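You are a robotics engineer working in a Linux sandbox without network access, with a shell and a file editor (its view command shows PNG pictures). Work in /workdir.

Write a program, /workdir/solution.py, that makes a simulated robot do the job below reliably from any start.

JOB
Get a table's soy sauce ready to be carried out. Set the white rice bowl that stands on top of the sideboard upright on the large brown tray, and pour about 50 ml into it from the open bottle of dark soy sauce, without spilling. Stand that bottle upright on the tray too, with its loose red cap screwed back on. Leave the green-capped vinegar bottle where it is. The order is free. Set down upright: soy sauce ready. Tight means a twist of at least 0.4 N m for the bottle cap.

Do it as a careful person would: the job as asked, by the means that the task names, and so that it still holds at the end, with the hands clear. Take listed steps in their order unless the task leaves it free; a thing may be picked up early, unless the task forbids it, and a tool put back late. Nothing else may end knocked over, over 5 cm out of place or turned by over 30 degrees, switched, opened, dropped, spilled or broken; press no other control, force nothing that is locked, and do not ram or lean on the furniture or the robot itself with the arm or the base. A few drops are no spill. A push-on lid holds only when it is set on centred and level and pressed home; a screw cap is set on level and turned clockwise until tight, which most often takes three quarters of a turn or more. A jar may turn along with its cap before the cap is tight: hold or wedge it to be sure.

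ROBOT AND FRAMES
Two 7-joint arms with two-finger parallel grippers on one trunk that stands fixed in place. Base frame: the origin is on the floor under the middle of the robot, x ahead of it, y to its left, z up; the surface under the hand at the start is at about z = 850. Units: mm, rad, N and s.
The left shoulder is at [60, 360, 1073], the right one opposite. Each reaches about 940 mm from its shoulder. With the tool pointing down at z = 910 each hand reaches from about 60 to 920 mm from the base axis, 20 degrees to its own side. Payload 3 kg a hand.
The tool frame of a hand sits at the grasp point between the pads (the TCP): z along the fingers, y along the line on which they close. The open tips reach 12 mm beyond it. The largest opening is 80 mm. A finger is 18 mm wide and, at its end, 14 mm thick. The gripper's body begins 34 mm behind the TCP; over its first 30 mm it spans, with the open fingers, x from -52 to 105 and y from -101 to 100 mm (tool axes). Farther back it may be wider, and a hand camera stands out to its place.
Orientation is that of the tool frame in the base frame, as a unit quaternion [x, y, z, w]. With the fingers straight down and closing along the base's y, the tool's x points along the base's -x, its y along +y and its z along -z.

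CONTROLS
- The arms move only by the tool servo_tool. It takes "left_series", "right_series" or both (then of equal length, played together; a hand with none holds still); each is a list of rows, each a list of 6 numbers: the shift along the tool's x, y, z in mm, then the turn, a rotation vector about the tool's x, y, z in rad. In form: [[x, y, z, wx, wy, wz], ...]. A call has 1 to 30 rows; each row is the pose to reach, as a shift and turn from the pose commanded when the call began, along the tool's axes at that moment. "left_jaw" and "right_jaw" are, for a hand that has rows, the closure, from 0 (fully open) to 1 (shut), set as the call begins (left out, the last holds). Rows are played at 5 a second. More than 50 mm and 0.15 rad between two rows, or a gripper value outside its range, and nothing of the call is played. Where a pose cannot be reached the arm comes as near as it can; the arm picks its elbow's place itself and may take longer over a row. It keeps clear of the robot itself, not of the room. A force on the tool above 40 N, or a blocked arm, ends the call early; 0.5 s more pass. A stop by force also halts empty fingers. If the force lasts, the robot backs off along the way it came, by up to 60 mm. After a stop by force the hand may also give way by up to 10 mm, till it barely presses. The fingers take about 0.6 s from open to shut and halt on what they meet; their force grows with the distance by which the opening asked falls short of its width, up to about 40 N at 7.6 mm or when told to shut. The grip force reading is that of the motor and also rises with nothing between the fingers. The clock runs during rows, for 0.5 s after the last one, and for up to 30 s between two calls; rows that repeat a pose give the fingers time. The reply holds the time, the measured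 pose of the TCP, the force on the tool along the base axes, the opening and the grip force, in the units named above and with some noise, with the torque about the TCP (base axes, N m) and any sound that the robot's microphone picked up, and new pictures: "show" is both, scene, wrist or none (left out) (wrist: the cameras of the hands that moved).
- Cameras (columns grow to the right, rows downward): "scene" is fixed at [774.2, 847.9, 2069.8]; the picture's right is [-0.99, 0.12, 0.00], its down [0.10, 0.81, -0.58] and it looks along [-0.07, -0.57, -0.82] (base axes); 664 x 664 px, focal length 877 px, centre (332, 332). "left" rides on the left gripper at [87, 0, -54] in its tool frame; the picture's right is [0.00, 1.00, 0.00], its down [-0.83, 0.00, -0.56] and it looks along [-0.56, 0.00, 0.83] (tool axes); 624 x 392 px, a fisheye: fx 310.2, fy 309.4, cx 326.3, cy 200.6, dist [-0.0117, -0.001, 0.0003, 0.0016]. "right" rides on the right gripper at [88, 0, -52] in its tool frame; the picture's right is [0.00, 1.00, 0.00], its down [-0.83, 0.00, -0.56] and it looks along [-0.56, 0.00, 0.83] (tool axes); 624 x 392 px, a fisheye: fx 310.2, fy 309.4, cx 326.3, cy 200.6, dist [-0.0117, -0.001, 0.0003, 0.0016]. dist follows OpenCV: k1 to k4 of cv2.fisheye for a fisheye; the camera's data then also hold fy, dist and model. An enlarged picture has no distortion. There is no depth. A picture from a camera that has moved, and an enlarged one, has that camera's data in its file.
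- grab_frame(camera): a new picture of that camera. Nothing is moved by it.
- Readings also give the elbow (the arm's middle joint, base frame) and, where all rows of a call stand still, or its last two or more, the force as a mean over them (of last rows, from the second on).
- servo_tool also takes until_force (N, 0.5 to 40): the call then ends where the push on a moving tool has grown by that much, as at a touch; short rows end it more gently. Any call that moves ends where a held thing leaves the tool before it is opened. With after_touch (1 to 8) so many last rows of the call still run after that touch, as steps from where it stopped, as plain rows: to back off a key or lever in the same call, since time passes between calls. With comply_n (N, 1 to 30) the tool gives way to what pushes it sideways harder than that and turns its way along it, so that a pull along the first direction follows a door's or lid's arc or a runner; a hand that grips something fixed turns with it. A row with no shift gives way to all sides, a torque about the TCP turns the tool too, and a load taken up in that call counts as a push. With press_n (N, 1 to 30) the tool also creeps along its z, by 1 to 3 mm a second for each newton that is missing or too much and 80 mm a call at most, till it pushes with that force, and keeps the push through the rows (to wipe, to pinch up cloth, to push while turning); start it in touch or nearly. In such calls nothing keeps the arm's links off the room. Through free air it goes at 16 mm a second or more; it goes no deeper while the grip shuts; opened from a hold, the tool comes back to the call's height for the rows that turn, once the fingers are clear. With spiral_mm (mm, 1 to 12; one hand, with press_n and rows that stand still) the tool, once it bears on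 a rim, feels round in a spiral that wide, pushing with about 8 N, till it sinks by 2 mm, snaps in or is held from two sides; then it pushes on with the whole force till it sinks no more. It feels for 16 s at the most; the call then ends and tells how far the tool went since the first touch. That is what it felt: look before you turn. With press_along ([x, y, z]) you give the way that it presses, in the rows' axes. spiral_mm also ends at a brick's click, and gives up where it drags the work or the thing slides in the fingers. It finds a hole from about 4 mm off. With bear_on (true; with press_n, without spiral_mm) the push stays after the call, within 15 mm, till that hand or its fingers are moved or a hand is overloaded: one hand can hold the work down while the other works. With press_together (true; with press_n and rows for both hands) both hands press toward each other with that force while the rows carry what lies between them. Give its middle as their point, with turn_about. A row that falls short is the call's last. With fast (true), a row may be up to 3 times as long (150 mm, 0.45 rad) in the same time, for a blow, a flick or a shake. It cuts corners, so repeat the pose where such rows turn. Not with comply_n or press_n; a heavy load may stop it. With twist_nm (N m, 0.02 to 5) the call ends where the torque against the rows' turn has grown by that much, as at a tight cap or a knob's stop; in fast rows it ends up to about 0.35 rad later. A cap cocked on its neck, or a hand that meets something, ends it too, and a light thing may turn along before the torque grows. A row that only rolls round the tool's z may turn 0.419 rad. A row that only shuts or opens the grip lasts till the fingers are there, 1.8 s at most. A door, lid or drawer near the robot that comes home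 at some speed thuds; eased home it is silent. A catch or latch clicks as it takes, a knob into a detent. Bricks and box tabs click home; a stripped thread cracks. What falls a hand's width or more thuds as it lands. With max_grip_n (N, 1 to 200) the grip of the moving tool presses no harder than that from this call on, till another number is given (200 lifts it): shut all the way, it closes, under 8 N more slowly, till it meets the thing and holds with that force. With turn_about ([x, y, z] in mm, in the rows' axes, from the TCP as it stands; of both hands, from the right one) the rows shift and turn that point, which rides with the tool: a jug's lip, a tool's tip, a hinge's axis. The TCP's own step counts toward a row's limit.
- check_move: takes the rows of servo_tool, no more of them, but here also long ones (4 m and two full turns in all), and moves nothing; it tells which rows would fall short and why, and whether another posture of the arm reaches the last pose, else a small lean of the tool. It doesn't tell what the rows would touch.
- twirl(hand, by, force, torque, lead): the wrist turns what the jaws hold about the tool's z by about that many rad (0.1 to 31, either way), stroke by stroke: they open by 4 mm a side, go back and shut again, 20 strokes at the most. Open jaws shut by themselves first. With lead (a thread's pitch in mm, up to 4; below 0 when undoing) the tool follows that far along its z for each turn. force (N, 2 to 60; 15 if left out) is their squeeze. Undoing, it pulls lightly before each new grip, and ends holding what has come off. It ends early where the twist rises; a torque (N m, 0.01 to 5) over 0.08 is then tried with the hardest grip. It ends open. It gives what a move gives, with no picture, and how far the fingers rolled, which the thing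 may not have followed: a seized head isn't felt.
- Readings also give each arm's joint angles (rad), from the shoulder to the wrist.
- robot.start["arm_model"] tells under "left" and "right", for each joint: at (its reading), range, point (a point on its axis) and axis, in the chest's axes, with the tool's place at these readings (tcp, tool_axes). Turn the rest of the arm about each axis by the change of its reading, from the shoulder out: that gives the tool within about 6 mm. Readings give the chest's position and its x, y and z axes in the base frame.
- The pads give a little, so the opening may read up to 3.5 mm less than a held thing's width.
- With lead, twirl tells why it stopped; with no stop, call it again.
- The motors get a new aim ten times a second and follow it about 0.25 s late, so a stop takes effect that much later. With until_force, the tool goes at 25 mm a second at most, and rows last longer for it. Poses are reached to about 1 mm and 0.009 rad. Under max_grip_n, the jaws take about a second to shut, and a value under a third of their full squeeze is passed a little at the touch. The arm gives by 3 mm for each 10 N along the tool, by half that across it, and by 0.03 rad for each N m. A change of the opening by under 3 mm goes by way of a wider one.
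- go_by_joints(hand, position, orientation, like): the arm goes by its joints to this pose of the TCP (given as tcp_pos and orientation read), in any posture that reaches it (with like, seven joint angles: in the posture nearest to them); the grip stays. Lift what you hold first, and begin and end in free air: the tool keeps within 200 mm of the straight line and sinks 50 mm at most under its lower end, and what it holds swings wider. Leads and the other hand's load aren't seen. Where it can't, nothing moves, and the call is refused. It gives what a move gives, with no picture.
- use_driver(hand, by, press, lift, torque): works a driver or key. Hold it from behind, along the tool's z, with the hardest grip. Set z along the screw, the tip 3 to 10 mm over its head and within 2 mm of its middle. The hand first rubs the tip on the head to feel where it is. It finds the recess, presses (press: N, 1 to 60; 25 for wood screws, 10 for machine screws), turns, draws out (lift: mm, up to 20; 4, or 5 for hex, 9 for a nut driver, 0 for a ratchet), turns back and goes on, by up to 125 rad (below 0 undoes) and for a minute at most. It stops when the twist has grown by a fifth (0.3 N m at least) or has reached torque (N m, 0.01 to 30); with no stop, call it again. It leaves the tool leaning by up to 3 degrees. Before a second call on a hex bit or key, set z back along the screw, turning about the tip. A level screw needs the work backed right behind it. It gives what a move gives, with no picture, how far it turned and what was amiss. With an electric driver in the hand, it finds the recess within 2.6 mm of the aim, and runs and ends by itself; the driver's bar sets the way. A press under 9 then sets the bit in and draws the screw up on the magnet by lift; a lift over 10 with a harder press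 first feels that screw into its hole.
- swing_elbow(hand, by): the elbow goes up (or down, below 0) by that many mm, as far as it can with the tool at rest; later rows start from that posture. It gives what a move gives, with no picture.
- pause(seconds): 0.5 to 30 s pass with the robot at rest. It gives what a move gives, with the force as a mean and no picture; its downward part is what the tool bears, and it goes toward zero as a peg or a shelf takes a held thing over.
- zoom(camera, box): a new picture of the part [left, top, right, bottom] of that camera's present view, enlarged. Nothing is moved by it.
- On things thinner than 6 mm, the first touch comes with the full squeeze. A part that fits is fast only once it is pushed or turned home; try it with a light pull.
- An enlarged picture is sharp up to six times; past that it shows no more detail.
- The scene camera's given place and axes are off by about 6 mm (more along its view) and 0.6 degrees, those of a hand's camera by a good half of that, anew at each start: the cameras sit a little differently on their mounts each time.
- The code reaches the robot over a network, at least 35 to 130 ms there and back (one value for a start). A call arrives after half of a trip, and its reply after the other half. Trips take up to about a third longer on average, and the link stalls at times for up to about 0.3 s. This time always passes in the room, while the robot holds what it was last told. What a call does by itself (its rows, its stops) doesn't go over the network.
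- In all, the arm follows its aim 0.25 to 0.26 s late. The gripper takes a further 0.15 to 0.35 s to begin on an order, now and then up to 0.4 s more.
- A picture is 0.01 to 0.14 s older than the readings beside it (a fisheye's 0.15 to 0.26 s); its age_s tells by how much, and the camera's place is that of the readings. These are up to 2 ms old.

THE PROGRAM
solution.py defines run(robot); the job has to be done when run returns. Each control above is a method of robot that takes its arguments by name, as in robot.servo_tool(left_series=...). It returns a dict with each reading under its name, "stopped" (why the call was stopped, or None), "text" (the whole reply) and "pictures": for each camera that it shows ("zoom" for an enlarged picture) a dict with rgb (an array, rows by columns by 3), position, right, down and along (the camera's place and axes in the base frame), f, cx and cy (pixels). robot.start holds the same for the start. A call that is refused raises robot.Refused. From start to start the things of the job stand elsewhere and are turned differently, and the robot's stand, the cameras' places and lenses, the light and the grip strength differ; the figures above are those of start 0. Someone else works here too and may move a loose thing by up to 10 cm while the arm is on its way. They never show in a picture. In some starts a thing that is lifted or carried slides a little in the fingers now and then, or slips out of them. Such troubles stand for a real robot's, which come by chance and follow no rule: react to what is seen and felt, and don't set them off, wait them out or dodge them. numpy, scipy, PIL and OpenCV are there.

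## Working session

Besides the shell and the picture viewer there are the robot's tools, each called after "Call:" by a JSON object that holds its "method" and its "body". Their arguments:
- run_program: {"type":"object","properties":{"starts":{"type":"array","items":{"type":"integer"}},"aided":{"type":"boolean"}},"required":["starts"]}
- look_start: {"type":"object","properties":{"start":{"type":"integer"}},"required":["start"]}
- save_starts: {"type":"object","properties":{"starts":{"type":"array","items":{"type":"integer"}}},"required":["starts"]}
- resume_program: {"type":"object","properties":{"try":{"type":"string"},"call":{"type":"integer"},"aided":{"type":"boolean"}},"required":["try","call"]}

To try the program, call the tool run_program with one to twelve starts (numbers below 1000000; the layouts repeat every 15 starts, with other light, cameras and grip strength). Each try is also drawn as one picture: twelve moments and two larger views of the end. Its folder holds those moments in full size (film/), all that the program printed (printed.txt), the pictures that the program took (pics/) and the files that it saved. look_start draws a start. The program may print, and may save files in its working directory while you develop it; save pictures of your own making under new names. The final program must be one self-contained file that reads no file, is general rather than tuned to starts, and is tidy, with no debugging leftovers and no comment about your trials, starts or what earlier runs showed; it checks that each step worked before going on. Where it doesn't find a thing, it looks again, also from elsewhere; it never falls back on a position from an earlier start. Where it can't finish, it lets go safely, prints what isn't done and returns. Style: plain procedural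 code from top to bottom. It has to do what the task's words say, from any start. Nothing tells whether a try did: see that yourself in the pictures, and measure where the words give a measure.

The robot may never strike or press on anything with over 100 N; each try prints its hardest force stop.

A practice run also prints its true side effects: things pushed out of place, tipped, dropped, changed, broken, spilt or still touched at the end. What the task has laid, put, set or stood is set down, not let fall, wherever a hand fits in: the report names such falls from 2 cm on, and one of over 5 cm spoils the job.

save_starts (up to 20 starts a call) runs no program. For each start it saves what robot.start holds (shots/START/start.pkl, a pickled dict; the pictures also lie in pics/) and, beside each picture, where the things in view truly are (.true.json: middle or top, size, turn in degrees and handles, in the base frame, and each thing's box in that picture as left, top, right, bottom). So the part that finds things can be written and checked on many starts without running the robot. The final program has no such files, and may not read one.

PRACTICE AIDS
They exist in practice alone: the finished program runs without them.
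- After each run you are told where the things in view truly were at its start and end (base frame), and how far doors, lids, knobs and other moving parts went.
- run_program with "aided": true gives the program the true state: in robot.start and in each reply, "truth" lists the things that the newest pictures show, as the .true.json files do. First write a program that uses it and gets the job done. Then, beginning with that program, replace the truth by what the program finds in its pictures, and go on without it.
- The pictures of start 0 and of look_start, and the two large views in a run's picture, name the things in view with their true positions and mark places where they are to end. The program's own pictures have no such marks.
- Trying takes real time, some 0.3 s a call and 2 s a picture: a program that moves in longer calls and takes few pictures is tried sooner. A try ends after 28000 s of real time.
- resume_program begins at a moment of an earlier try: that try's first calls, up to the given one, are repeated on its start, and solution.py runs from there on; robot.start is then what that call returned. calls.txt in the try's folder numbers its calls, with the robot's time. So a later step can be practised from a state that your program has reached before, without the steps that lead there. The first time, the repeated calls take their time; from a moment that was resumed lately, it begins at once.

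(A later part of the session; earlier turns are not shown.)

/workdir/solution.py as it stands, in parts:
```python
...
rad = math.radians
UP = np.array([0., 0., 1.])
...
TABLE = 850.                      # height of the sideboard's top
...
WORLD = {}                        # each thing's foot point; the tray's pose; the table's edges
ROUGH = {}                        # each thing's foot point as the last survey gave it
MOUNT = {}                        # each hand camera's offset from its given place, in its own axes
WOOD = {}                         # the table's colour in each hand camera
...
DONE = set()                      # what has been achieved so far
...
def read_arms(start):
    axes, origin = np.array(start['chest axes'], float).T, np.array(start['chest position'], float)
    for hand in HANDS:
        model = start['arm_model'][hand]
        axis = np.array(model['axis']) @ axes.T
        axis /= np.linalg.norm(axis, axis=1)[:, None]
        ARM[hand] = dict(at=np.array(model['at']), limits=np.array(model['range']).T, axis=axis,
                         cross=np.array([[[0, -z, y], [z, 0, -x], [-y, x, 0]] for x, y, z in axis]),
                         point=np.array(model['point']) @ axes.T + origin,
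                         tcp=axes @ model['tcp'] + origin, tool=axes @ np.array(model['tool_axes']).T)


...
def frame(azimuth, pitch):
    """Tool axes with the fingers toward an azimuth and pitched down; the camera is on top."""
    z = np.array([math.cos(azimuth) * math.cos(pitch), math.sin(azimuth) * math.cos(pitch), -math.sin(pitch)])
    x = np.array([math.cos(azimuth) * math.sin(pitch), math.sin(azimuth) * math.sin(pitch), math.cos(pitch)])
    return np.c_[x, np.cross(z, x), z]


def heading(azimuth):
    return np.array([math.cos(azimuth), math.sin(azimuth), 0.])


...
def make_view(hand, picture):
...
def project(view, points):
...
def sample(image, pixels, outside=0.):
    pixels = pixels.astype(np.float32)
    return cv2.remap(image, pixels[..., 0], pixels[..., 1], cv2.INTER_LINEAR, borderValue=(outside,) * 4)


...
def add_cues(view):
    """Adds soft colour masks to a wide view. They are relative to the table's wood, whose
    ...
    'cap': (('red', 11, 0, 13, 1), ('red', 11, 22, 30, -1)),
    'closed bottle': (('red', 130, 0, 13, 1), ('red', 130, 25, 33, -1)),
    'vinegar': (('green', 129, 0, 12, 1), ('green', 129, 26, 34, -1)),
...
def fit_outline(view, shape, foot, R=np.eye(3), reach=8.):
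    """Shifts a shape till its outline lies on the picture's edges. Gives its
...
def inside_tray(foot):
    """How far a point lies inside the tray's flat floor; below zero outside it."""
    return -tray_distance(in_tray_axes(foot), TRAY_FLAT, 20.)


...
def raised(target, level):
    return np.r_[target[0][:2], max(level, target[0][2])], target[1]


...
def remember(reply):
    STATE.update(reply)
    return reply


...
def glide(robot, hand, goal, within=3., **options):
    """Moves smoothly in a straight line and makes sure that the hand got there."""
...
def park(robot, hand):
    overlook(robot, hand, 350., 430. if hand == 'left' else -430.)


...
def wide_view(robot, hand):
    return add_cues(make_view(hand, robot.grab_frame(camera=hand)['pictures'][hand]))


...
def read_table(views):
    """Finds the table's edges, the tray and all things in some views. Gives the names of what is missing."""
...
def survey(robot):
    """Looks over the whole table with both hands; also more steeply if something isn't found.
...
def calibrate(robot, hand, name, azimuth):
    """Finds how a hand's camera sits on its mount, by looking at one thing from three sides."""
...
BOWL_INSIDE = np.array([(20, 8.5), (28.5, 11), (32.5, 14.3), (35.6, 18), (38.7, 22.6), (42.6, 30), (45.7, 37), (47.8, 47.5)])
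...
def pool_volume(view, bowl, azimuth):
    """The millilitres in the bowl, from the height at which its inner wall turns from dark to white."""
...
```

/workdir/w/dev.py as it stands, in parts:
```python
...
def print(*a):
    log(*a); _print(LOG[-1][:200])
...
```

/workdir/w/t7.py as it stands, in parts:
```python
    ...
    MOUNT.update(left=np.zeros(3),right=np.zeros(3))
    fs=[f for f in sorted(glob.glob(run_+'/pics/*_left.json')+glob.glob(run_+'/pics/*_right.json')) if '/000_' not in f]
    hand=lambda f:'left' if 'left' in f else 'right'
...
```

View /workdir/runs/030_start130/pics/243_left.png

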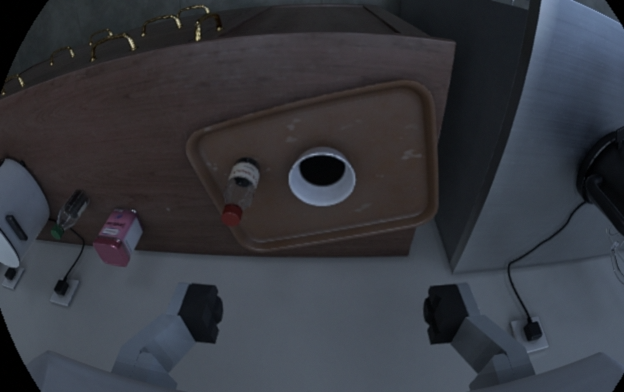

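Call:
{"method": "run_program", "body": {"starts": [140,141,142,143,144,145,146,147,148,149,150,151]}}

```text
start 140: the program ran to its end; ended at 453 s after 248 calls; force stops 0; side effects: none; picture: runs/031_start140/film.png
truly, at the start (base frame, mm): rice bowl middle [526.0, -68.0, 879.0], turned -163.0 degrees; tray top [665.0, 437.0, 854.0], turned -81.0 degrees; soy sauce bottle middle [751.0, 147.0, 916.0], turned 95.0 degrees; bottle cap middle [750.0, -143.0, 978.0], turned 90.0 degrees; cooking pot lid middle [721.0, -420.0, 1065.0], turned -90.0 degrees; vinegar bottle middle [750.0, -143.0, 916.0], turned 90.0 degrees; lid middle [828.0, -30.0, 957.0], turned -95.0 degrees; electric cooking pot plug middle [938.0, -260.0, 1020.0], turned -90.0 degrees; canteen tray middle [665.0, 437.0, 861.0], turned -81.0 degrees; electric cooking pot middle [721.0, -420.0, 945.0], turned -90.0 degrees; bottle cap middle [670.0, -23.0, 858.0], turned 90.0 degrees; electric cooking pot heat dial middle [591.0, -420.0, 902.0], turned to 210.0 degrees (shut 210.0, open 0.0); tea tin middle [828.0, -30.0, 906.0], turned -95.0 degrees
truly, at the end (base frame, mm): rice bowl middle [656.0, 396.0, 883.0], turned -164.0 degrees; tray top [665.0, 437.0, 854.0], turned -81.0 degrees; soy sauce bottle middle [603.0, 288.0, 920.0], turned 58.0 degrees; bottle cap middle [603.0, 288.0, 983.0], turned -40.0 degrees; cooking pot lid middle [721.0, -420.0, 1065.0], turned -90.0 degrees; electric cooking pot heat dial middle [591.0, -420.0, 902.0], turned to 210.0 degrees (shut 210.0, open 0.0)
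truly, parts that move: electric cooking pot heat dial turns from 210 (shut) to 0 (open) degrees: 210 at the start, 210 to 210 on the way, 210 at the end; top left sideboard drawer slides from 0 (shut) to 388 (open) mm: 0 at the start, 0 to 0 on the way, 0 at the end; top right sideboard drawer slides from 0 (shut) to 388 (open) mm: 0 at the start, 0 to 0 on the way, 0 at the end
The bowl holds about 50 ml.
Trying again: the bottle slipped in the left hand.
Soy sauce ready.

start 141: the program ran to its end; ended at 465 s after 229 calls; force stops 0; side effects: none; picture: runs/031_start141/film.png
truly, at the start (base frame, mm): rice bowl middle [519.0, -293.0, 879.0], turned 154.0 degrees; tray top [716.0, 347.0, 854.0], turned 100.0 degrees; soy sauce bottle middle [601.0, -60.0, 916.0], turned -61.0 degrees; bottle cap middle [718.0, -280.0, 978.0], turned 90.0 degrees; cooking pot lid middle [721.0, -520.0, 1065.0], turned -90.0 degrees; vinegar bottle middle [718.0, -280.0, 916.0], turned 90.0 degrees; canteen tray middle [716.0, 347.0, 861.0], turned 100.0 degrees; bottle cap middle [638.0, -160.0, 858.0], turned 90.0 degrees; electric cooking pot heat dial middle [591.0, -520.0, 902.0], turned to 210.0 degrees (shut 210.0, open 0.0); electric cooking pot middle [721.0, -520.0, 945.0], turned -90.0 degrees; lid middle [828.0, -130.0, 957.0], turned -95.0 degrees
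truly, at the end (base frame, mm): rice bowl middle [671.0, 403.0, 883.0], turned 159.0 degrees; tray top [716.0, 347.0, 854.0], turned 100.0 degrees; soy sauce bottle middle [679.0, 216.0, 920.0], turned -51.0 degrees; cooking pot lid middle [721.0, -520.0, 1065.0], turned -90.0 degrees; electric cooking pot heat dial middle [591.0, -520.0, 902.0], turned to 210.0 degrees (shut 210.0, open 0.0)
truly, parts that move: electric cooking pot heat dial turns from 210 (shut) to 0 (open) degrees: 210 at the start, 210 to 210 on the way, 210 at the end; top left sideboard drawer slides from 0 (shut) to 388 (open) mm: 0 at the start, 0 to 0 on the way, 0 at the end; top right sideboard drawer slides from 0 (shut) to 388 (open) mm: 0 at the start, 0 to 0 on the way, 0 at the end; kettle switch turns from 0 (shut) to 14 (open) degrees: 0 at the start, 0 to 0 on the way, 0 at the end
The bowl holds about 52 ml.
Soy sauce ready.

start 142: the program ran to its end; ended at 436 s after 220 calls; force stops 0; side effects: none; picture: runs/031_start142/film.png
truly, at the start (base frame, mm): rice bowl middle [546.0, -191.0, 879.0], turned 140.0 degrees; tray top [692.0, 358.0, 854.0], turned 112.0 degrees; soy sauce bottle middle [702.0, -36.0, 916.0], turned 141.0 degrees; bottle cap middle [750.0, -249.0, 978.0], turned 90.0 degrees; lid middle [828.0, -130.0, 957.0], turned -95.0 degrees; vinegar bottle middle [750.0, -249.0, 916.0], turned 90.0 degrees; cooking pot lid middle [721.0, -520.0, 1065.0], turned -90.0 degrees; electric cooking pot plug middle [938.0, -360.0, 1020.0], turned -90.0 degrees; bottle cap middle [670.0, -129.0, 858.0], turned 90.0 degrees; tea tin middle [828.0, -130.0, 906.0], turned -95.0 degrees; electric cooking pot middle [721.0, -520.0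, 945.0], turned -90.0 degrees; electric cooking pot heat dial middle [591.0, -520.0, 902.0], turned to 210.0 degrees (shut 210.0, open 0.0); canteen tray middle [692.0, 358.0, 861.0], turned 112.0 degrees; electric cooking pot cord middle [883.0, -406.0, 883.0]
truly, at the end (base frame, mm): rice bowl middle [656.0, 404.0, 883.0], turned 142.0 degrees; tray top [692.0, 358.0, 854.0], turned 112.0 degrees; soy sauce bottle middle [673.0, 208.0, 920.0], turned -180.0 degrees; cooking pot lid middle [721.0, -520.0, 1065.0], turned -90.0 degrees; electric cooking pot heat dial middle [591.0, -520.0, 902.0], turned to 210.0 degrees (shut 210.0, open 0.0)
truly, parts that move: electric cooking pot heat dial turns from 210 (shut) to 0 (open) degrees: 210 at the start, 210 to 210 on the way, 210 at the end; top left sideboard drawer slides from 0 (shut) to 388 (open) mm: 0 at the start, 0 to 0 on the way, 0 at the end; kettle switch turns from 0 (shut) to 14 (open) degrees: 0 at the start, 0 to 0 on the way, 0 at the end
The bowl holds about 50 ml.
Soy sauce ready.

start 143: the program ran to its end; ended at 433 s after 225 calls; force stops 0; side effects: none; picture: runs/031_start143/film.png
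truly, at the start (base frame, mm): rice bowl middle [743.0, -74.0, 879.0], turned 89.0 degrees; tray top [744.0, 350.0, 854.0], turned 75.0 degrees; soy sauce bottle middle [593.0, -117.0, 916.0], turned 144.0 degrees; cooking pot lid middle [821.0, -470.0, 1065.0], turned -90.0 degrees; bottle cap middle [850.0, -280.0, 978.0], turned 90.0 degrees; electric cooking pot heat dial middle [691.0, -470.0, 902.0], turned to 210.0 degrees (shut 210.0, open 0.0); canteen tray middle [744.0, 350.0, 861.0], turned 75.0 degrees; vinegar bottle middle [850.0, -280.0, 916.0], turned 90.0 degrees; electric cooking pot middle [821.0, -470.0, 945.0], turned -90.0 degrees; bottle cap middle [770.0, -160.0, 858.0], turned 90.0 degrees
truly, at the end (base frame, mm): rice bowl middle [718.0, 383.0, 883.0], turned 89.0 degrees; tray top [744.0, 350.0, 854.0], turned 76.0 degrees; soy sauce bottle middle [697.0, 227.0, 920.0], turned 128.0 degrees
truly, parts that move: electric cooking pot heat dial turns from 210 (shut) to 0 (open) degrees: 210 at the start, 210 to 210 on the way, 210 at the end; top left sideboard drawer slides from 0 (shut) to 388 (open) mm: 0 at the start, 0 to 0 on the way, 0 at the end
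The bowl holds about 49 ml.
Soy sauce ready.

start 144: the program ran to its end; ended at 525 s after 268 calls; force stops 0; side effects: none; picture: runs/031_start144/film.png
truly, at the start (base frame, mm): rice bowl middle [776.0, -176.0, 879.0], turned -84.0 degrees; tray top [763.0, 246.0, 854.0], turned -176.0 degrees; soy sauce bottle middle [689.0, -31.0, 916.0], turned -84.0 degrees; cooking pot lid middle [771.0, -420.0, 1065.0], turned -90.0 degrees; electric cooking pot heat dial middle [641.0, -420.0, 902.0], turned to 210.0 degrees (shut 210.0, open 0.0); electric cooking pot middle [771.0, -420.0, 945.0], turned -90.0 degrees; bottle cap middle [874.0, -180.0, 978.0], turned 90.0 degrees; vinegar bottle middle [874.0, -180.0, 916.0], turned 90.0 degrees; electric cooking pot plug middle [988.0, -260.0, 1020.0], turned -90.0 degrees; bottle cap middle [794.0, -60.0, 858.0], turned 90.0 degrees; canteen tray middle [763.0, 246.0, 861.0], turned -176.0 degrees; electric cooking pot cord middle [934.0, -306.0, 883.0]
truly, at the end (base frame, mm): rice bowl middle [669.0, 274.0, 883.0], turned -88.0 degrees; tray top [763.0, 246.0, 854.0], turned -176.0 degrees; soy sauce bottle middle [636.0, 160.0, 920.0], turned -97.0 degrees
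truly, parts that move: electric cooking pot heat dial turns from 210 (shut) to 0 (open) degrees: 210 at the start, 210 to 210 on the way, 210 at the end; top left sideboard drawer slides from 0 (shut) to 388 (open) mm: 0 at the start, 0 to 0 on the way, 0 at the end; top right sideboard drawer slides from 0 (shut) to 388 (open) mm: 0 at the start, 0 to 0 on the way, 0 at the end
The bowl holds about 51 ml.
Soy sauce ready.

start 145: the program ran to its end; ended at 451 s after 228 calls; force stops 0; side effects: none; picture: runs/031_start145/film.png
truly, at the start (base frame, mm): rice bowl middle [507.0, -152.0, 879.0], turned -146.0 degrees; tray top [708.0, 389.0, 854.0], turned 104.0 degrees; soy sauce bottle middle [490.0, 28.0, 916.0], turned -119.0 degrees; canteen tray middle [708.0, 389.0, 861.0], turned 104.0 degrees; bottle cap middle [750.0, -201.0, 978.0], turned 90.0 degrees; cooking pot lid middle [721.0, -470.0, 1065.0], turned -90.0 degrees; vinegar bottle middle [750.0, -201.0, 916.0], turned 90.0 degrees; bottle cap middle [670.0, -81.0, 858.0], turned 90.0 degrees; lid middle [828.0, -80.0, 957.0], turned -95.0 degrees; electric cooking pot heat dial middle [591.0, -470.0, 902.0], turned to 210.0 degrees (shut 210.0, open 0.0)
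truly, at the end (base frame, mm): rice bowl middle [675.0, 405.0, 883.0], turned -153.0 degrees; tray top [708.0, 389.0, 854.0], turned 104.0 degrees; soy sauce bottle middle [682.0, 260.0, 920.0], turned -124.0 degrees; cooking pot lid middle [721.0, -470.0, 1065.0], turned -90.0 degrees; electric cooking pot heat dial middle [591.0, -470.0, 902.0], turned to 210.0 degrees (shut 210.0, open 0.0)
truly, parts that move: electric cooking pot heat dial turns from 210 (shut) to 0 (open) degrees: 210 at the start, 210 to 210 on the way, 210 at the end; top left sideboard drawer slides from 0 (shut) to 388 (open) mm: 0 at the start, 0 to 0 on the way, 0 at the end; top right sideboard drawer slides from 0 (shut) to 388 (open) mm: 0 at the start, 0 to 0 on the way, 0 at the end
The bowl holds about 54 ml.
Soy sauce ready.

start 146: the program ran to its end; ended at 625 s after 342 calls; force stops 0; side effects: none; picture: runs/031_start146/film.png
truly, at the start (base frame, mm): rice bowl middle [546.0, -241.0, 879.0], turned 75.0 degrees; tray top [815.0, 333.0, 854.0], turned -94.0 degrees; soy sauce bottle middle [545.0, 120.0, 916.0], turned 164.0 degrees; bottle cap middle [876.0, -230.0, 978.0], turned 90.0 degrees; lid middle [878.0, -80.0, 957.0], turned -95.0 degrees; bottle cap middle [796.0, -110.0, 858.0], turned 90.0 degrees; cooking pot lid middle [771.0, -470.0, 1065.0], turned -90.0 degrees; tea tin middle [878.0, -80.0, 906.0], turned -95.0 degrees; vinegar bottle middle [876.0, -230.0, 916.0], turned 90.0 degrees; electric cooking pot heat dial middle [641.0, -470.0, 902.0], turned to 210.0 degrees (shut 210.0, open 0.0)
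truly, at the end (base frame, mm): rice bowl middle [781.0, 394.0, 883.0], turned 77.0 degrees; tray top [815.0, 333.0, 854.0], turned -94.0 degrees; soy sauce bottle middle [743.0, 217.0, 920.0], turned 163.0 degrees
truly, parts that move: electric cooking pot heat dial turns from 210 (shut) to 0 (open) degrees: 210 at the start, 210 to 210 on the way, 210 at the end; top left sideboard drawer slides from 0 (shut) to 388 (open) mm: 0 at the start, 0 to 0 on the way, 0 at the end; top right sideboard drawer slides from 0 (shut) to 388 (open) mm: 0 at the start, 0 to 0 on the way, 0 at the end
The bowl holds about 49 ml.
Trying again: the cap slipped in the right hand.
Trying again: the cap slipped in the right hand.
Trying again: the cap slipped in the right hand.
Trying again: the bottle slipped in the left hand.
Soy sauce ready.

start 147: the program ran to its end; ended at 465 s after 243 calls; force stops 0; side effects: none; picture: runs/031_start147/film.png
truly, at the start (base frame, mm): rice bowl middle [666.0, -242.0, 879.0], turned 135.0 degrees; tray top [668.0, 331.0, 854.0], turned 10.0 degrees; soy sauce bottle middle [645.0, -85.0, 916.0], turned 176.0 degrees; bottle cap middle [800.0, -232.0, 978.0], turned 90.0 degrees; cooking pot lid middle [771.0, -520.0, 1065.0], turned -90.0 degrees; electric cooking pot heat dial middle [641.0, -520.0, 902.0], turned to 210.0 degrees (shut 210.0, open 0.0); canteen tray middle [668.0, 331.0, 861.0], turned 10.0 degrees; vinegar bottle middle [800.0, -232.0, 916.0], turned 90.0 degrees; bottle cap middle [720.0, -112.0, 858.0], turned 90.0 degrees; electric cooking pot middle [771.0, -520.0, 945.0], turned -90.0 degrees; lid middle [878.0, -130.0, 957.0], turned -95.0 degrees
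truly, at the end (base frame, mm): rice bowl middle [664.0, 365.0, 883.0], turned 125.0 degrees; tray top [668.0, 331.0, 854.0], turned 10.0 degrees; soy sauce bottle middle [565.0, 248.0, 920.0], turned 174.0 degrees; bottle cap middle [565.0, 248.0, 983.0], turned -48.0 degrees
truly, parts that move: electric cooking pot heat dial turns from 210 (shut) to 0 (open) degrees: 210 at the start, 210 to 210 on the way, 210 at the end; top left sideboard drawer slides from 0 (shut) to 388 (open) mm: 0 at the start, 0 to 0 on the way, 0 at the end; top right sideboard drawer slides from 0 (shut) to 388 (open) mm: 0 at the start, 0 to 0 on the way, 0 at the end
Trying again: the bottle does not sit well in the fingers.
Trying again: the bottle has slid down through the fingers.
The bowl holds about 51 ml.
Soy sauce ready.

start 148: the program ran to its end; ended at 469 s after 235 calls; force stops 0; side effects: none; picture: runs/031_start148/film.png
truly, at the start (base frame, mm): rice bowl middle [546.0, -256.0, 879.0], turned -94.0 degrees; tray top [738.0, 316.0, 854.0], turned 148.0 degrees; soy sauce bottle middle [767.0, -88.0, 916.0], turned -96.0 degrees; bottle cap middle [765.0, -230.0, 978.0], turned 90.0 degrees; cooking pot lid middle [771.0, -470.0, 1065.0], turned -90.0 degrees; electric cooking pot heat dial middle [641.0, -470.0, 902.0], turned to 210.0 degrees (shut 210.0, open 0.0); vinegar bottle middle [765.0, -230.0, 916.0], turned 90.0 degrees; electric cooking pot middle [771.0, -470.0, 945.0], turned -90.0 degrees; bottle cap middle [685.0, -110.0, 858.0], turned 90.0 degrees; canteen tray middle [738.0, 316.0, 861.0], turned 148.0 degrees; lid middle [878.0, -80.0, 957.0], turned -95.0 degrees; electric cooking pot plug middle [988.0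, -310.0, 1020.0], turned -90.0 degrees
truly, at the end (base frame, mm): rice bowl middle [676.0, 393.0, 883.0], turned -99.0 degrees; tray top [738.0, 316.0, 854.0], turned 148.0 degrees; soy sauce bottle middle [706.0, 259.0, 920.0], turned -111.0 degrees
truly, parts that move: electric cooking pot heat dial turns from 210 (shut) to 0 (open) degrees: 210 at the start, 210 to 210 on the way, 210 at the end; top left sideboard drawer slides from 0 (shut) to 388 (open) mm: 0 at the start, 0 to 0 on the way, 0 at the end; top right sideboard drawer slides from 0 (shut) to 388 (open) mm: 0 at the start, 0 to 0 on the way, 0 at the end
The bowl holds about 52 ml.
Soy sauce ready.

start 149: the program ran to its end; ended at 461 s after 238 calls; force stops 0; side effects: none; picture: runs/031_start149/film.png
truly, at the start (base frame, mm): rice bowl middle [682.0, -231.0, 879.0], turned 17.0 degrees; tray top [757.0, 260.0, 854.0], turned -90.0 degrees; soy sauce bottle middle [532.0, 126.0, 916.0], turned 45.0 degrees; bottle cap middle [829.0, -230.0, 978.0], turned 90.0 degrees; cooking pot lid middle [771.0, -470.0, 1065.0], turned -90.0 degrees
truly, at the end (base frame, mm): rice bowl middle [715.0, 344.0, 883.0], turned 19.0 degrees; tray top [757.0, 260.0, 854.0], turned -90.0 degrees; soy sauce bottle middle [684.0, 139.0, 920.0], turned 29.0 degrees
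truly, parts that move: electric cooking pot heat dial turns from 210 (shut) to 0 (open) degrees: 210 at the start, 210 to 210 on the way, 210 at the end; top left sideboard drawer slides from 0 (shut) to 388 (open) mm: 0 at the start, 0 to 0 on the way, 0 at the end; top right sideboard drawer slides from 0 (shut) to 388 (open) mm: 0 at the start, 0 to 0 on the way, 0 at the end
Trying again: the bowl has been moved.
The bowl holds about 51 ml.
Soy sauce ready.

start 150: the program ran to its end; ended at 472 s after 237 calls; force stops 0; side effects: none; picture: runs/031_start150/film.png
truly, at the start (base frame, mm): rice bowl middle [599.0, -185.0, 879.0], turned 113.0 degrees; tray top [793.0, 290.0, 854.0], turned 15.0 degrees; soy sauce bottle middle [774.0, -15.0, 916.0], turned 146.0 degrees; canteen tray middle [793.0, 290.0, 861.0], turned 15.0 degrees; cooking pot lid middle [821.0, -470.0, 1065.0], turned -90.0 degrees
truly, at the end (base frame, mm): rice bowl middle [715.0, 304.0, 883.0], turned 112.0 degrees; tray top [793.0, 290.0, 854.0], turned 15.0 degrees; soy sauce bottle middle [702.0, 191.0, 920.0], turned 145.0 degrees
truly, parts that move: electric cooking pot heat dial turns from 210 (shut) to 0 (open) degrees: 210 at the start, 210 to 210 on the way, 210 at the end; top left sideboard drawer slides from 0 (shut) to 388 (open) mm: 0 at the start, 0 to 0 on the way, 0 at the end; top right sideboard drawer slides from 0 (shut) to 388 (open) mm: 0 at the start, 0 to 0 on the way, 0 at the end
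The bowl holds about 48 ml.
Soy sauce ready.

start 151: the program ran to its end; ended at 521 s after 258 calls; force stops 0; side effects: none; picture: runs/031_start151/film.png
truly, at the start (base frame, mm): rice bowl middle [579.0, -394.0, 879.0], turned 81.0 degrees; tray top [702.0, 242.0, 854.0], turned 95.0 degrees; soy sauce bottle middle [734.0, -139.0, 916.0], turned -81.0 degrees; bottle cap middle [736.0, -280.0, 978.0], turned 90.0 degrees; cooking pot lid middle [771.0, -520.0, 1065.0], turned -90.0 degrees; canteen tray middle [702.0, 242.0, 861.0], turned 95.0 degrees; vinegar bottle middle [736.0, -280.0, 916.0], turned 90.0 degrees; electric cooking pot heat dial middle [641.0, -520.0, 902.0], turned to 210.0 degrees (shut 210.0, open 0.0); bottle cap middle [656.0, -160.0, 858.0], turned 90.0 degrees
truly, at the end (base frame, mm): rice bowl middle [686.0, 327.0, 883.0], turned 79.0 degrees; tray top [702.0, 242.0, 854.0], turned 95.0 degrees; soy sauce bottle middle [654.0, 121.0, 920.0], turned -82.0 degrees
truly, parts that move: electric cooking pot heat dial turns from 210 (shut) to 0 (open) degrees: 210 at the start, 210 to 210 on the way, 210 at the end; top left sideboard drawer slides from 0 (shut) to 388 (open) mm: 0 at the start, 0 to 0 on the way, 0 at the end; top right sideboard drawer slides from 0 (shut) to 388 (open) mm: 0 at the start, 0 to 0 on the way, 0 at the end
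The bowl holds about 49 ml.
Soy sauce ready.
```

```bash
cd /workdir && cat > w/t8.py <<'EOF'
import json,glob,sys
from PIL import Image,ImageDraw
exec(open('solution.py').read())
np.set_printoptions(precision=1,suppress=True,linewidth=200)
def load(f):
    j=json.load(open(f)); j['rgb']=np.array(Image.open(f.replace('json','png')).convert('RGB')); return j
tiles=[]
for run_ in sys.argv[2:]:
    for t in (WORLD,WOOD,DONE,ROUGH): t.clear()
    MOUNT.update(left=np.zeros(3),right=np.zeros(3)); DONE.update(('poured','cap on','tight'))
    fs=sorted(glob.glob(run_+'/pics/*_left.json')+glob.glob(run_+'/pics/*_right.json'))
    hand=lambda f:'left' if 'left' in f else 'right'
    [add_cues(make_view(hand(f),load(f))) for f in fs[2:6]]
    views=[add_cues(make_view(hand(f),load(f))) for f in fs[-4:]]
    miss=read_table(views)
    v=views[0]; b,sh=fit_outline(v,'bowl',WORLD['bowl']); b,sh=fit_outline(v,'bowl',b)
    az=math.atan2(*(v['position']-b)[1::-1])
    vol=pool_volume(v,b,az)
    # cap top above the red ring, from the last close look at the bottle
    z=sorted(glob.glob(run_+'/pics/*_zoom.json'))[-1]; zv=make_view('left',load(z))
    fits={s:fit_outline(zv,s,fit_outline(zv,s,WORLD['bottle'])[0]) for s in ('closed bottle','capped bottle')}
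    print(run_[5:],miss,'cap on' in DONE,'vol %.0f (share %.2f)'%(vol,sh),'in tray: bowl %.0f bottle %.0f'%(inside_tray(WORLD['bowl']),inside_tray(WORLD['bottle'])),{s:'%.2f'%f[1] for s,f in fits.items()})
    c=project(v,(WORLD['bowl']+WORLD['bottle'])/2+40*UP)
    t=Image.fromarray(np.clip(v['rgb']*1.4,0,255).astype(np.uint8)).crop((c[0]-110,c[1]-75,c[0]+110,c[1]+75)).resize((330,225),Image.LANCZOS)
    ImageDraw.Draw(t).text((4,4),run_[5:],fill=(255,255,0)); tiles.append(t)
W=4; out=Image.new('RGB',(W*330,(len(tiles)+W-1)//W*225))
for k,t in enumerate(tiles): out.paste(t,((k%W)*330,(k//W)*225))
out.save(sys.argv[1])
EOF
(OMP_NUM_THREADS=1 python3 w/t8.py w/fin_030.png runs/030_* > w/f30.txt 2>&1 & OMP_NUM_THREADS=1 python3 w/t8.py w/fin_031.png runs/031_* > w/f31.txt 2>&1; wait); cat w/f30.txt w/f31.txt
```

```text
030_start128 [] True vol 46 (share 1.00) in tray: bowl 93 bottle 63 {'closed bottle': '0.99', 'capped bottle': '0.68'}
030_start129 [] True vol 46 (share 1.00) in tray: bowl 100 bottle 54 {'closed bottle': '0.98', 'capped bottle': '0.60'}
030_start130 [] True vol 47 (share 1.00) in tray: bowl 95 bottle 65 {'closed bottle': '0.98', 'capped bottle': '0.63'}
030_start131 [] True vol 45 (share 1.00) in tray: bowl 97 bottle 68 {'closed bottle': '0.99', 'capped bottle': '0.63'}
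030_start132 [] True vol 44 (share 1.00) in tray: bowl 88 bottle 69 {'closed bottle': '0.93', 'capped bottle': '0.68'}
030_start133 [] True vol 45 (share 1.00) in tray: bowl 88 bottle 63 {'closed bottle': '0.98', 'capped bottle': '0.66'}
030_start134 [] True vol 47 (share 1.00) in tray: bowl 90 bottle 72 {'closed bottle': '0.98', 'capped bottle': '0.66'}
030_start135 [] True vol 46 (share 1.00) in tray: bowl 91 bottle 57 {'closed bottle': '0.97', 'capped bottle': '0.54'}
030_start136 [] True vol 48 (share 1.00) in tray: bowl 89 bottle 64 {'closed bottle': '0.98', 'capped bottle': '0.53'}
030_start137 [] True vol 49 (share 1.00) in tray: bowl 94 bottle 69 {'closed bottle': '0.96', 'capped bottle': '0.67'}
030_start138 [] True vol 45 (share 1.00) in tray: bowl 95 bottle 57 {'closed bottle': '0.92', 'capped bottle': '0.67'}
030_start139 [] True vol 47 (share 1.00) in tray: bowl 93 bottle 64 {'closed bottle': '0.97', 'capped bottle': '0.69'}
031_start140 [] True vol 45 (share 1.00) in tray: bowl 112 bottle 44 {'closed bottle': '0.96', 'capped bottle': '0.61'}
031_start141 [] True vol 47 (share 1.00) in tray: bowl 93 bottle 65 {'closed bottle': '1.00', 'capped bottle': '0.67'}
031_start142 [] True vol 48 (share 1.00) in tray: bowl 112 bottle 56 {'closed bottle': '1.00', 'capped bottle': '0.64'}
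031_start143 [] True vol 43 (share 1.00) in tray: bowl 90 bottle 58 {'closed bottle': '0.96', 'capped bottle': '0.63'}
031_start144 [] True vol 48 (share 1.00) in tray: bowl 89 bottle 50 {'closed bottle': '0.90', 'capped bottle': '0.66'}
031_start145 [] True vol 49 (share 1.00) in tray: bowl 95 bottle 66 {'closed bottle': '0.97', 'capped bottle': '0.61'}
031_start146 [] True vol 41 (share 1.00) in tray: bowl 85 bottle 63 {'closed bottle': '0.99', 'capped bottle': '0.67'}
031_start147 [] True vol 47 (share 1.00) in tray: bowl 90 bottle 70 {'closed bottle': '0.97', 'capped bottle': '0.66'}
031_start148 [] True vol 48 (share 1.00) in tray: bowl 87 bottle 68 {'closed bottle': '0.99', 'capped bottle': '0.64'}
031_start149 [] True vol 47 (share 1.00) in tray: bowl 88 bottle 63 {'closed bottle': '0.96', 'capped bottle': '0.68'}
031_start150 [] True vol 43 (share 1.00) in tray: bowl 93 bottle 62 {'closed bottle': '0.97', 'capped bottle': '0.52'}
031_start151 [] True vol 46 (share 1.00) in tray: bowl 99 bottle 66 {'closed bottle': '0.98', 'capped bottle': '0.53'}
```

View /workdir/w/fin_031.png

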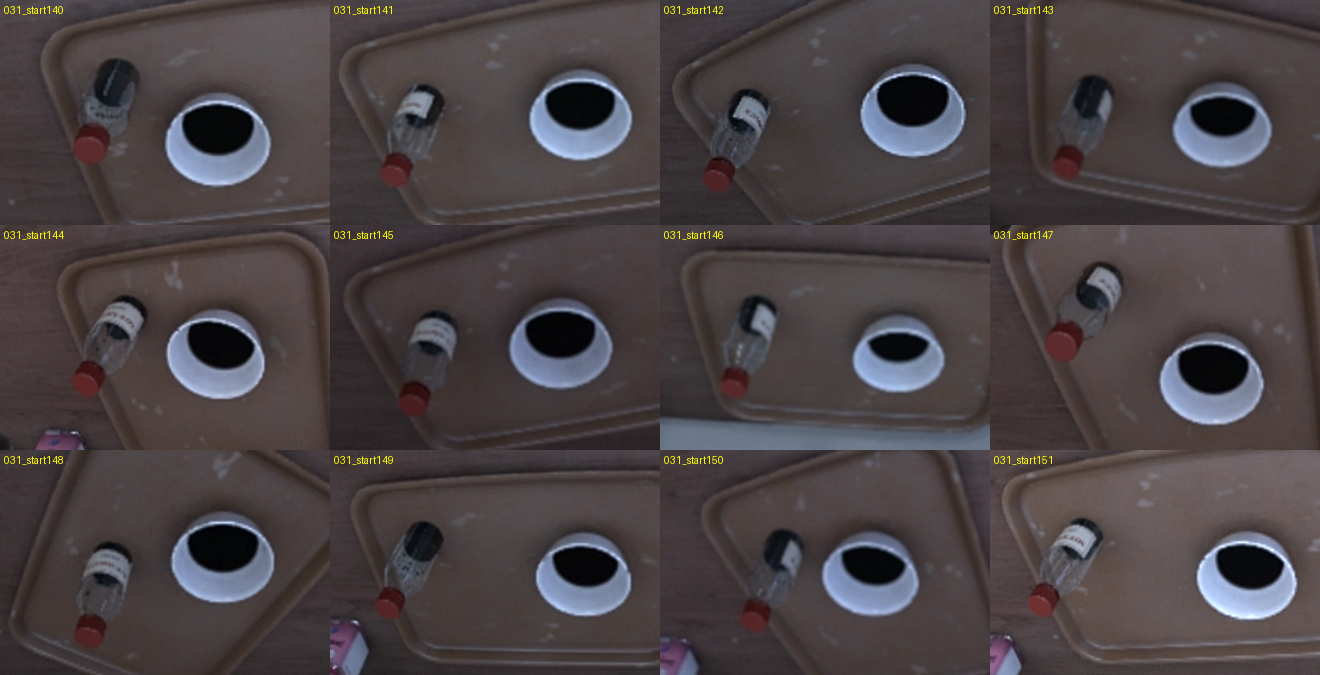

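```bash
cd /workdir && cp solution.py final_030.py && ls w | tr '\n' ' '; grep -il "weigh\|pause" w/*.py | tr '\n' ' '; tail -3 runs/031_start146/calls.txt; tail -3 runs/031_start150/calls.txt; grep -c . runs/031_start150/calls.txt; ls runs/031_start150/pics | grep png | tr '\n' ' '
```

```text
base.py blk.png build.sh capmap.png dev.py dump.py e1.py e10.py e2.py e3.py e4.py e5.py e6.py e7.py e8.py e9.py ed.py ends.py ends_030.png f1.py f2.py f3.py f30.txt f31.txt f4.py f5.py f6.py fin_030.png fin_031.png full.py keep.py kin.py lay.py m1.py m2.py m3.py m4.py m5.py m6.py m_a.txt m_b.txt mock.py mot.py o1.txt o2.txt rep.sh s1.py seats.pkl sheet.py sheet0.png sheet1.png sheet2.png slid.png t1.py t10.py t11.py t2.py t3.py t4.py t5.py t6.py t7.py t7.txt t8.py t9.py t_block.py ts.py ts2.py ts3.py ts4.py v.png v1.py v2.py v3.py w/e2.py w/e4.py w/e5.py w/e6.py w/e7.py w/e9.py w/full.py w/keep.py 340 622.7 s go_by_joints
341 622.8 s grab_frame
342 624.9 s go_by_joints
235 469.4 s go_by_joints
236 469.5 s grab_frame
237 472.3 s go_by_joints
237
000_left.png 000_right.png 000_scene.png 007_left.png 010_left.png 015_right.png 017_right.png 024_left.png 025_zoom.png 028_left.png 034_left.png 039_left.png 046_left.png 047_zoom.png 050_left.png 051_zoom.png 053_left.png 054_zoom.png 061_left.png 062_zoom.png 064_left.png 065_zoom.png 072_left.png 075_left.png 076_left.png 078_left.png 079_left.png 080_left.png 081_left.png 083_left.png 084_left.png 085_left.png 086_left.png 088_left.png 089_left.png 090_left.png 092_left.png 093_left.png 094_left.png 095_left.png 097_left.png 098_left.png 099_left.png 100_left.png 102_left.png 106_left.png 111_left.png 112_zoom.png 118_right.png 119_zoom.png 122_right.png 123_zoom.png 125_right.png 126_zoom.png 131_right.png 132_zoom.png 135_right.png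 136_zoom.png 145_right.png 146_zoom.png 154_right.png 155_zoom.png 157_right.png 158_zoom.png 166_right.png 167_zoom.png 168_right.png 169_zoom.png 176_right.png 177_zoom.png 184_left.png 185_zoom.png 187_left.png 188_zoom.png 195_right.png 196_zoom.png 241_left.png 242_zoom.png 244_left.png 245_zoom.png 251_left.png 256_left.png 257_zoom.png 262_left.png 264_left.png 268_right.png 270_right.png 
```

```bash
cd /workdir && cat > w/meas.py <<'EOF'


def run(robot):
    remember(robot.start)
    read_arms(robot.start)
    MOUNT.update(left=np.zeros(3), right=np.zeros(3))
    DONE.update(('poured', 'cap on', 'tight'))
    survey(robot)
    calibrate(robot, 'left', 'bowl', rad(160))
    bowl = WORLD['bowl']
    seen = []
    for azimuth, pitch in ((180, 60), (180, 90), (125, 90), (235, 90)):
        R = frame(rad(azimuth), rad(pitch))
        along, eye = R @ np.array([-0.56, 0, 0.83]), R @ np.array([87, 0, -54.])
        target = bowl + 40 * UP - (250 if pitch == 90 else 240) * along - eye, R
        target = raised(target, TABLE + 175)
        glide(robot, 'left', target)
        robot.pause(seconds=1)
        view = wide_view(robot, 'left')
        u, v = project(view, bowl + 35 * UP).astype(int).tolist()
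        z = make_view('left', robot.zoom(camera='left', box=[u - 85, v - 85, u + 85, v + 85])['pictures']['zoom'])
        foot, share = fit_outline(z, 'bowl', bowl)
        print('view', azimuth, pitch, foot.round(1), round(share, 2), 'vol', round(pool_volume(z, foot, rad(azimuth)), 1))
        seen.append((z, foot))
    import pickle
    pickle.dump(seen, open('seen.pkl', 'wb'))
    park(robot, 'left')
EOF
cat final_030.py w/meas.py > solution.py
```

```text
(no output)
```

Call:
{"method": "resume_program", "body": {"try": "031_start150", "call": 237}}

```text
start 150: the program crashed; ended at 508 s after 25 calls; force stops 0; side effects: none; picture: runs/032_start150/film.png
truly, at the start (base frame, mm): rice bowl middle [599.0, -185.0, 879.0], turned 113.0 degrees; tray top [793.0, 290.0, 854.0], turned 15.0 degrees; soy sauce bottle middle [774.0, -15.0, 916.0], turned 146.0 degrees; canteen tray middle [793.0, 290.0, 861.0], turned 15.0 degrees; cooking pot lid middle [821.0, -470.0, 1065.0], turned -90.0 degrees
truly, at the end (base frame, mm): rice bowl middle [716.0, 304.0, 883.0], turned 113.0 degrees; tray top [793.0, 290.0, 854.0], turned 15.0 degrees; soy sauce bottle middle [702.0, 192.0, 920.0], turned 145.0 degrees; bottle cap middle [702.0, 192.0, 983.0], turned 150.0 degrees; canteen tray middle [793.0, 290.0, 861.0], turned 15.0 degrees; lid middle [928.0, -80.0, 957.0], turned -95.0 degrees
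truly, parts that move: electric cooking pot heat dial turns from 210 (shut) to 0 (open) degrees: 210 at the start, 210 to 210 on the way, 210 at the end; top left sideboard drawer slides from 0 (shut) to 388 (open) mm: 0 at the start, 0 to 0 on the way, 0 at the end; top right sideboard drawer slides from 0 (shut) to 388 (open) mm: 0 at the start, 0 to 0 on the way, 0 at the end
Traceback (most recent call last):
  File "solution.py", line 1450, in run
    glide(robot, 'left', target)
    ~~~~~^^^^^^^^^^^^^^^^^^^^^^^
  File "solution.py", line 568, in glide
    raise Trouble(f'the {hand} hand fell short of its goal')
<run_path>.Trouble: the left hand fell short of its goal
```

```bash
cd /workdir && cp final_030.py solution.py && ls runs/032_start150 runs/032_start150/pics | tr '\n' ' '
```

```text
runs/032_start150: calls.txt film film.png pics printed.txt solution.py  runs/032_start150/pics: 276_left.json 276_left.png 278_left.json 278_left.png 282_right.json 282_right.png 284_right.json 284_right.png 288_left.json 288_left.png 289_zoom.json 289_zoom.png 292_left.json 292_left.png 293_zoom.json 293_zoom.png 295_left.json 295_left.png 296_zoom.json 296_zoom.png 
```

```bash
cd /workdir && cmp solution.py final_030.py && cat > w/t12.py <<'EOF'
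import json,glob,sys
from PIL import Image,ImageDraw
exec(open('solution.py').read())
np.set_printoptions(precision=1,suppress=True,linewidth=200)
MOUNT.update(left=np.zeros(3),right=np.zeros(3))
def load(f):
    j=json.load(open(f)); j['rgb']=np.array(Image.open(f.replace('json','png')).convert('RGB')); return j
tiles=[]
for f in sorted(glob.glob('runs/032_start150/pics/*_zoom.json')):
    z=make_view('left',load(f)); b=np.array([716.,304,854])
    for _ in range(2): b,sh=fit_outline(z,'bowl',b)
    az=math.atan2(*(z['position']-b)[1::-1])
    # edge of the dark pool, found without the wall model
    c=project(z,b+22*UP); img=cv2.GaussianBlur(z['rgb'][...,2],(0,0),1); pts=[]
    for a in np.radians(np.arange(0,360,4)):
        rs=np.arange(5,300,.25); px=c+rs[:,None]*[math.cos(a),math.sin(a)]
        p=sample(img,px[None])[0]; k=np.argmax(p>0.45*np.percentile(p,90)); g=np.gradient(p); k=k-20+g[max(k-20,0):k+20].argmax(); pts.append(px[k])
    pts=np.array(pts); rays=np.c_[(pts-z['centre'])/z['focal'],np.ones(len(pts))]@z['axes']
    def hit(h): return z['position']+rays*((b[2]+h-z['position'][2])/rays[:,2])[:,None]-b
    q=hit(22); far=(q[:,:2]@heading(az)[:2])<18
    fit=least_squares(lambda x:(np.linalg.norm(hit(x[1])[:,:2],axis=1)-x[0])[far],[38,22],loss='cauchy',f_scale=.3)
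    r,h=fit.x; hs=np.arange(8.5,h,.01)
    print(f[-13:],b,'share %.2f'%sh,'pool r %.1f h %.1f rms %.2f'%(r,h,np.median(abs(fit.fun))),'wall r at h %.1f'%np.interp(h,*BOWL_INSIDE.T[::-1]),'vol by h %.1f'%(math.pi*np.sum(np.interp(hs,*BOWL_INSIDE.T[::-1])**2)*.01/1000),'pool_volume %.1f'%pool_volume(z,b,az))
    t=Image.fromarray(z['rgb'].astype(np.uint8)); d=ImageDraw.Draw(t)
    for p in pts[far]: d.ellipse([p[0]-2,p[1]-2,p[0]+2,p[1]+2],fill=(255,0,0))
    tiles.append(t.resize((400,400)))
out=Image.new('RGB',(1200,400)); [out.paste(t,(400*k,0)) for k,t in enumerate(tiles)]; out.save('w/pool3.png')
EOF
python3 w/t12.py
```

```text
289_zoom.json [718.6 301.7 858. ] share 1.00 pool r 39.0 h 22.9 rms 0.08 wall r at h 38.9 vol by h 49.1 pool_volume 48.5
293_zoom.json [714.4 306.5 857.5] share 1.00 pool r 39.0 h 22.9 rms 0.10 wall r at h 38.9 vol by h 49.3 pool_volume 47.6
296_zoom.json [717.7 305.3 857.8] share 1.00 pool r 39.0 h 22.9 rms 0.08 wall r at h 38.8 vol by h 49.0 pool_volume 48.5
```

View /workdir/w/pool3.png

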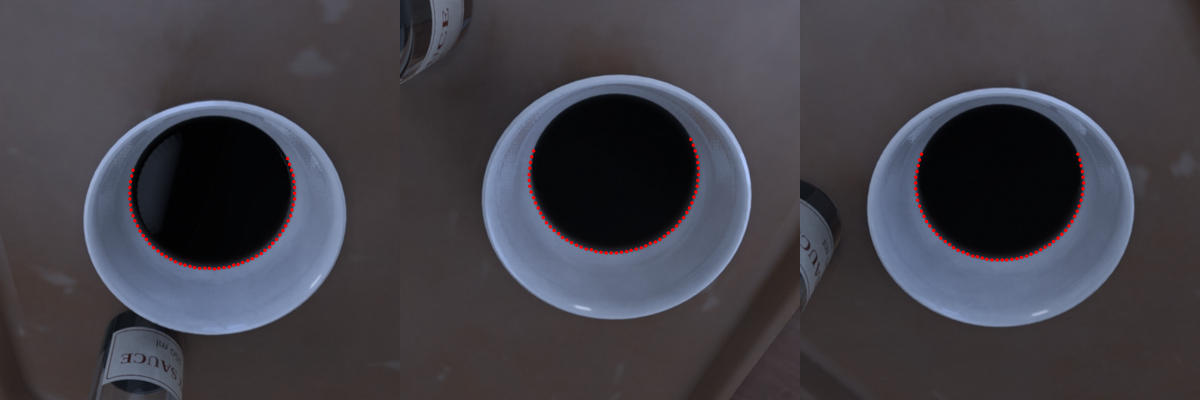

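```bash
cd /workdir && cmp solution.py runs/031_start151/solution.py && cmp solution.py runs/030_start128/solution.py && echo same; grep -n "pickle\|open(\|truth\|TODO\|debug\|trial\|start [0-9]" solution.py; python3 - <<'EOF'
import ast,re
s=open('/workdir/solution.py').read(); t=ast.parse(s)
names=[n.name for n in t.body if isinstance(n,(ast.FunctionDef,ast.ClassDef))]+[x.id for n in t.body if isinstance(n,ast.Assign) for g in n.targets for x in ast.walk(g) if isinstance(x,ast.Name)]+[a.asname or a.name for n in t.body if isinstance(n,(ast.Import,ast.ImportFrom)) for a in n.names]
print('unused:',[n for n in set(names) if len(re.findall(r'\b'+n+r'\b',s))<2])
EOF
grep -c slipped runs/03[01]_*/printed.txt | grep -v ':0'; grep -l "slid down" runs/03[01]_*/printed.txt; grep -l "bowl has been moved\|bowl is not standing" runs/03[01]_*/printed.txt; grep -h "holds about" runs/03[01]_*/printed.txt | sort | uniq -c
```

```text
same
unused: ['run']
runs/030_start129/printed.txt:1
runs/030_start131/printed.txt:1
runs/030_start133/printed.txt:2
runs/031_start140/printed.txt:1
runs/031_start146/printed.txt:4
runs/031_start147/printed.txt
runs/030_start135/printed.txt
runs/030_start139/printed.txt
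runs/031_start149/printed.txt
      1 The bowl holds about 48 ml.
      7 The bowl holds about 49 ml.
      4 The bowl holds about 50 ml.
      4 The bowl holds about 51 ml.
      7 The bowl holds about 52 ml.
      1 The bowl holds about 54 ml.
```

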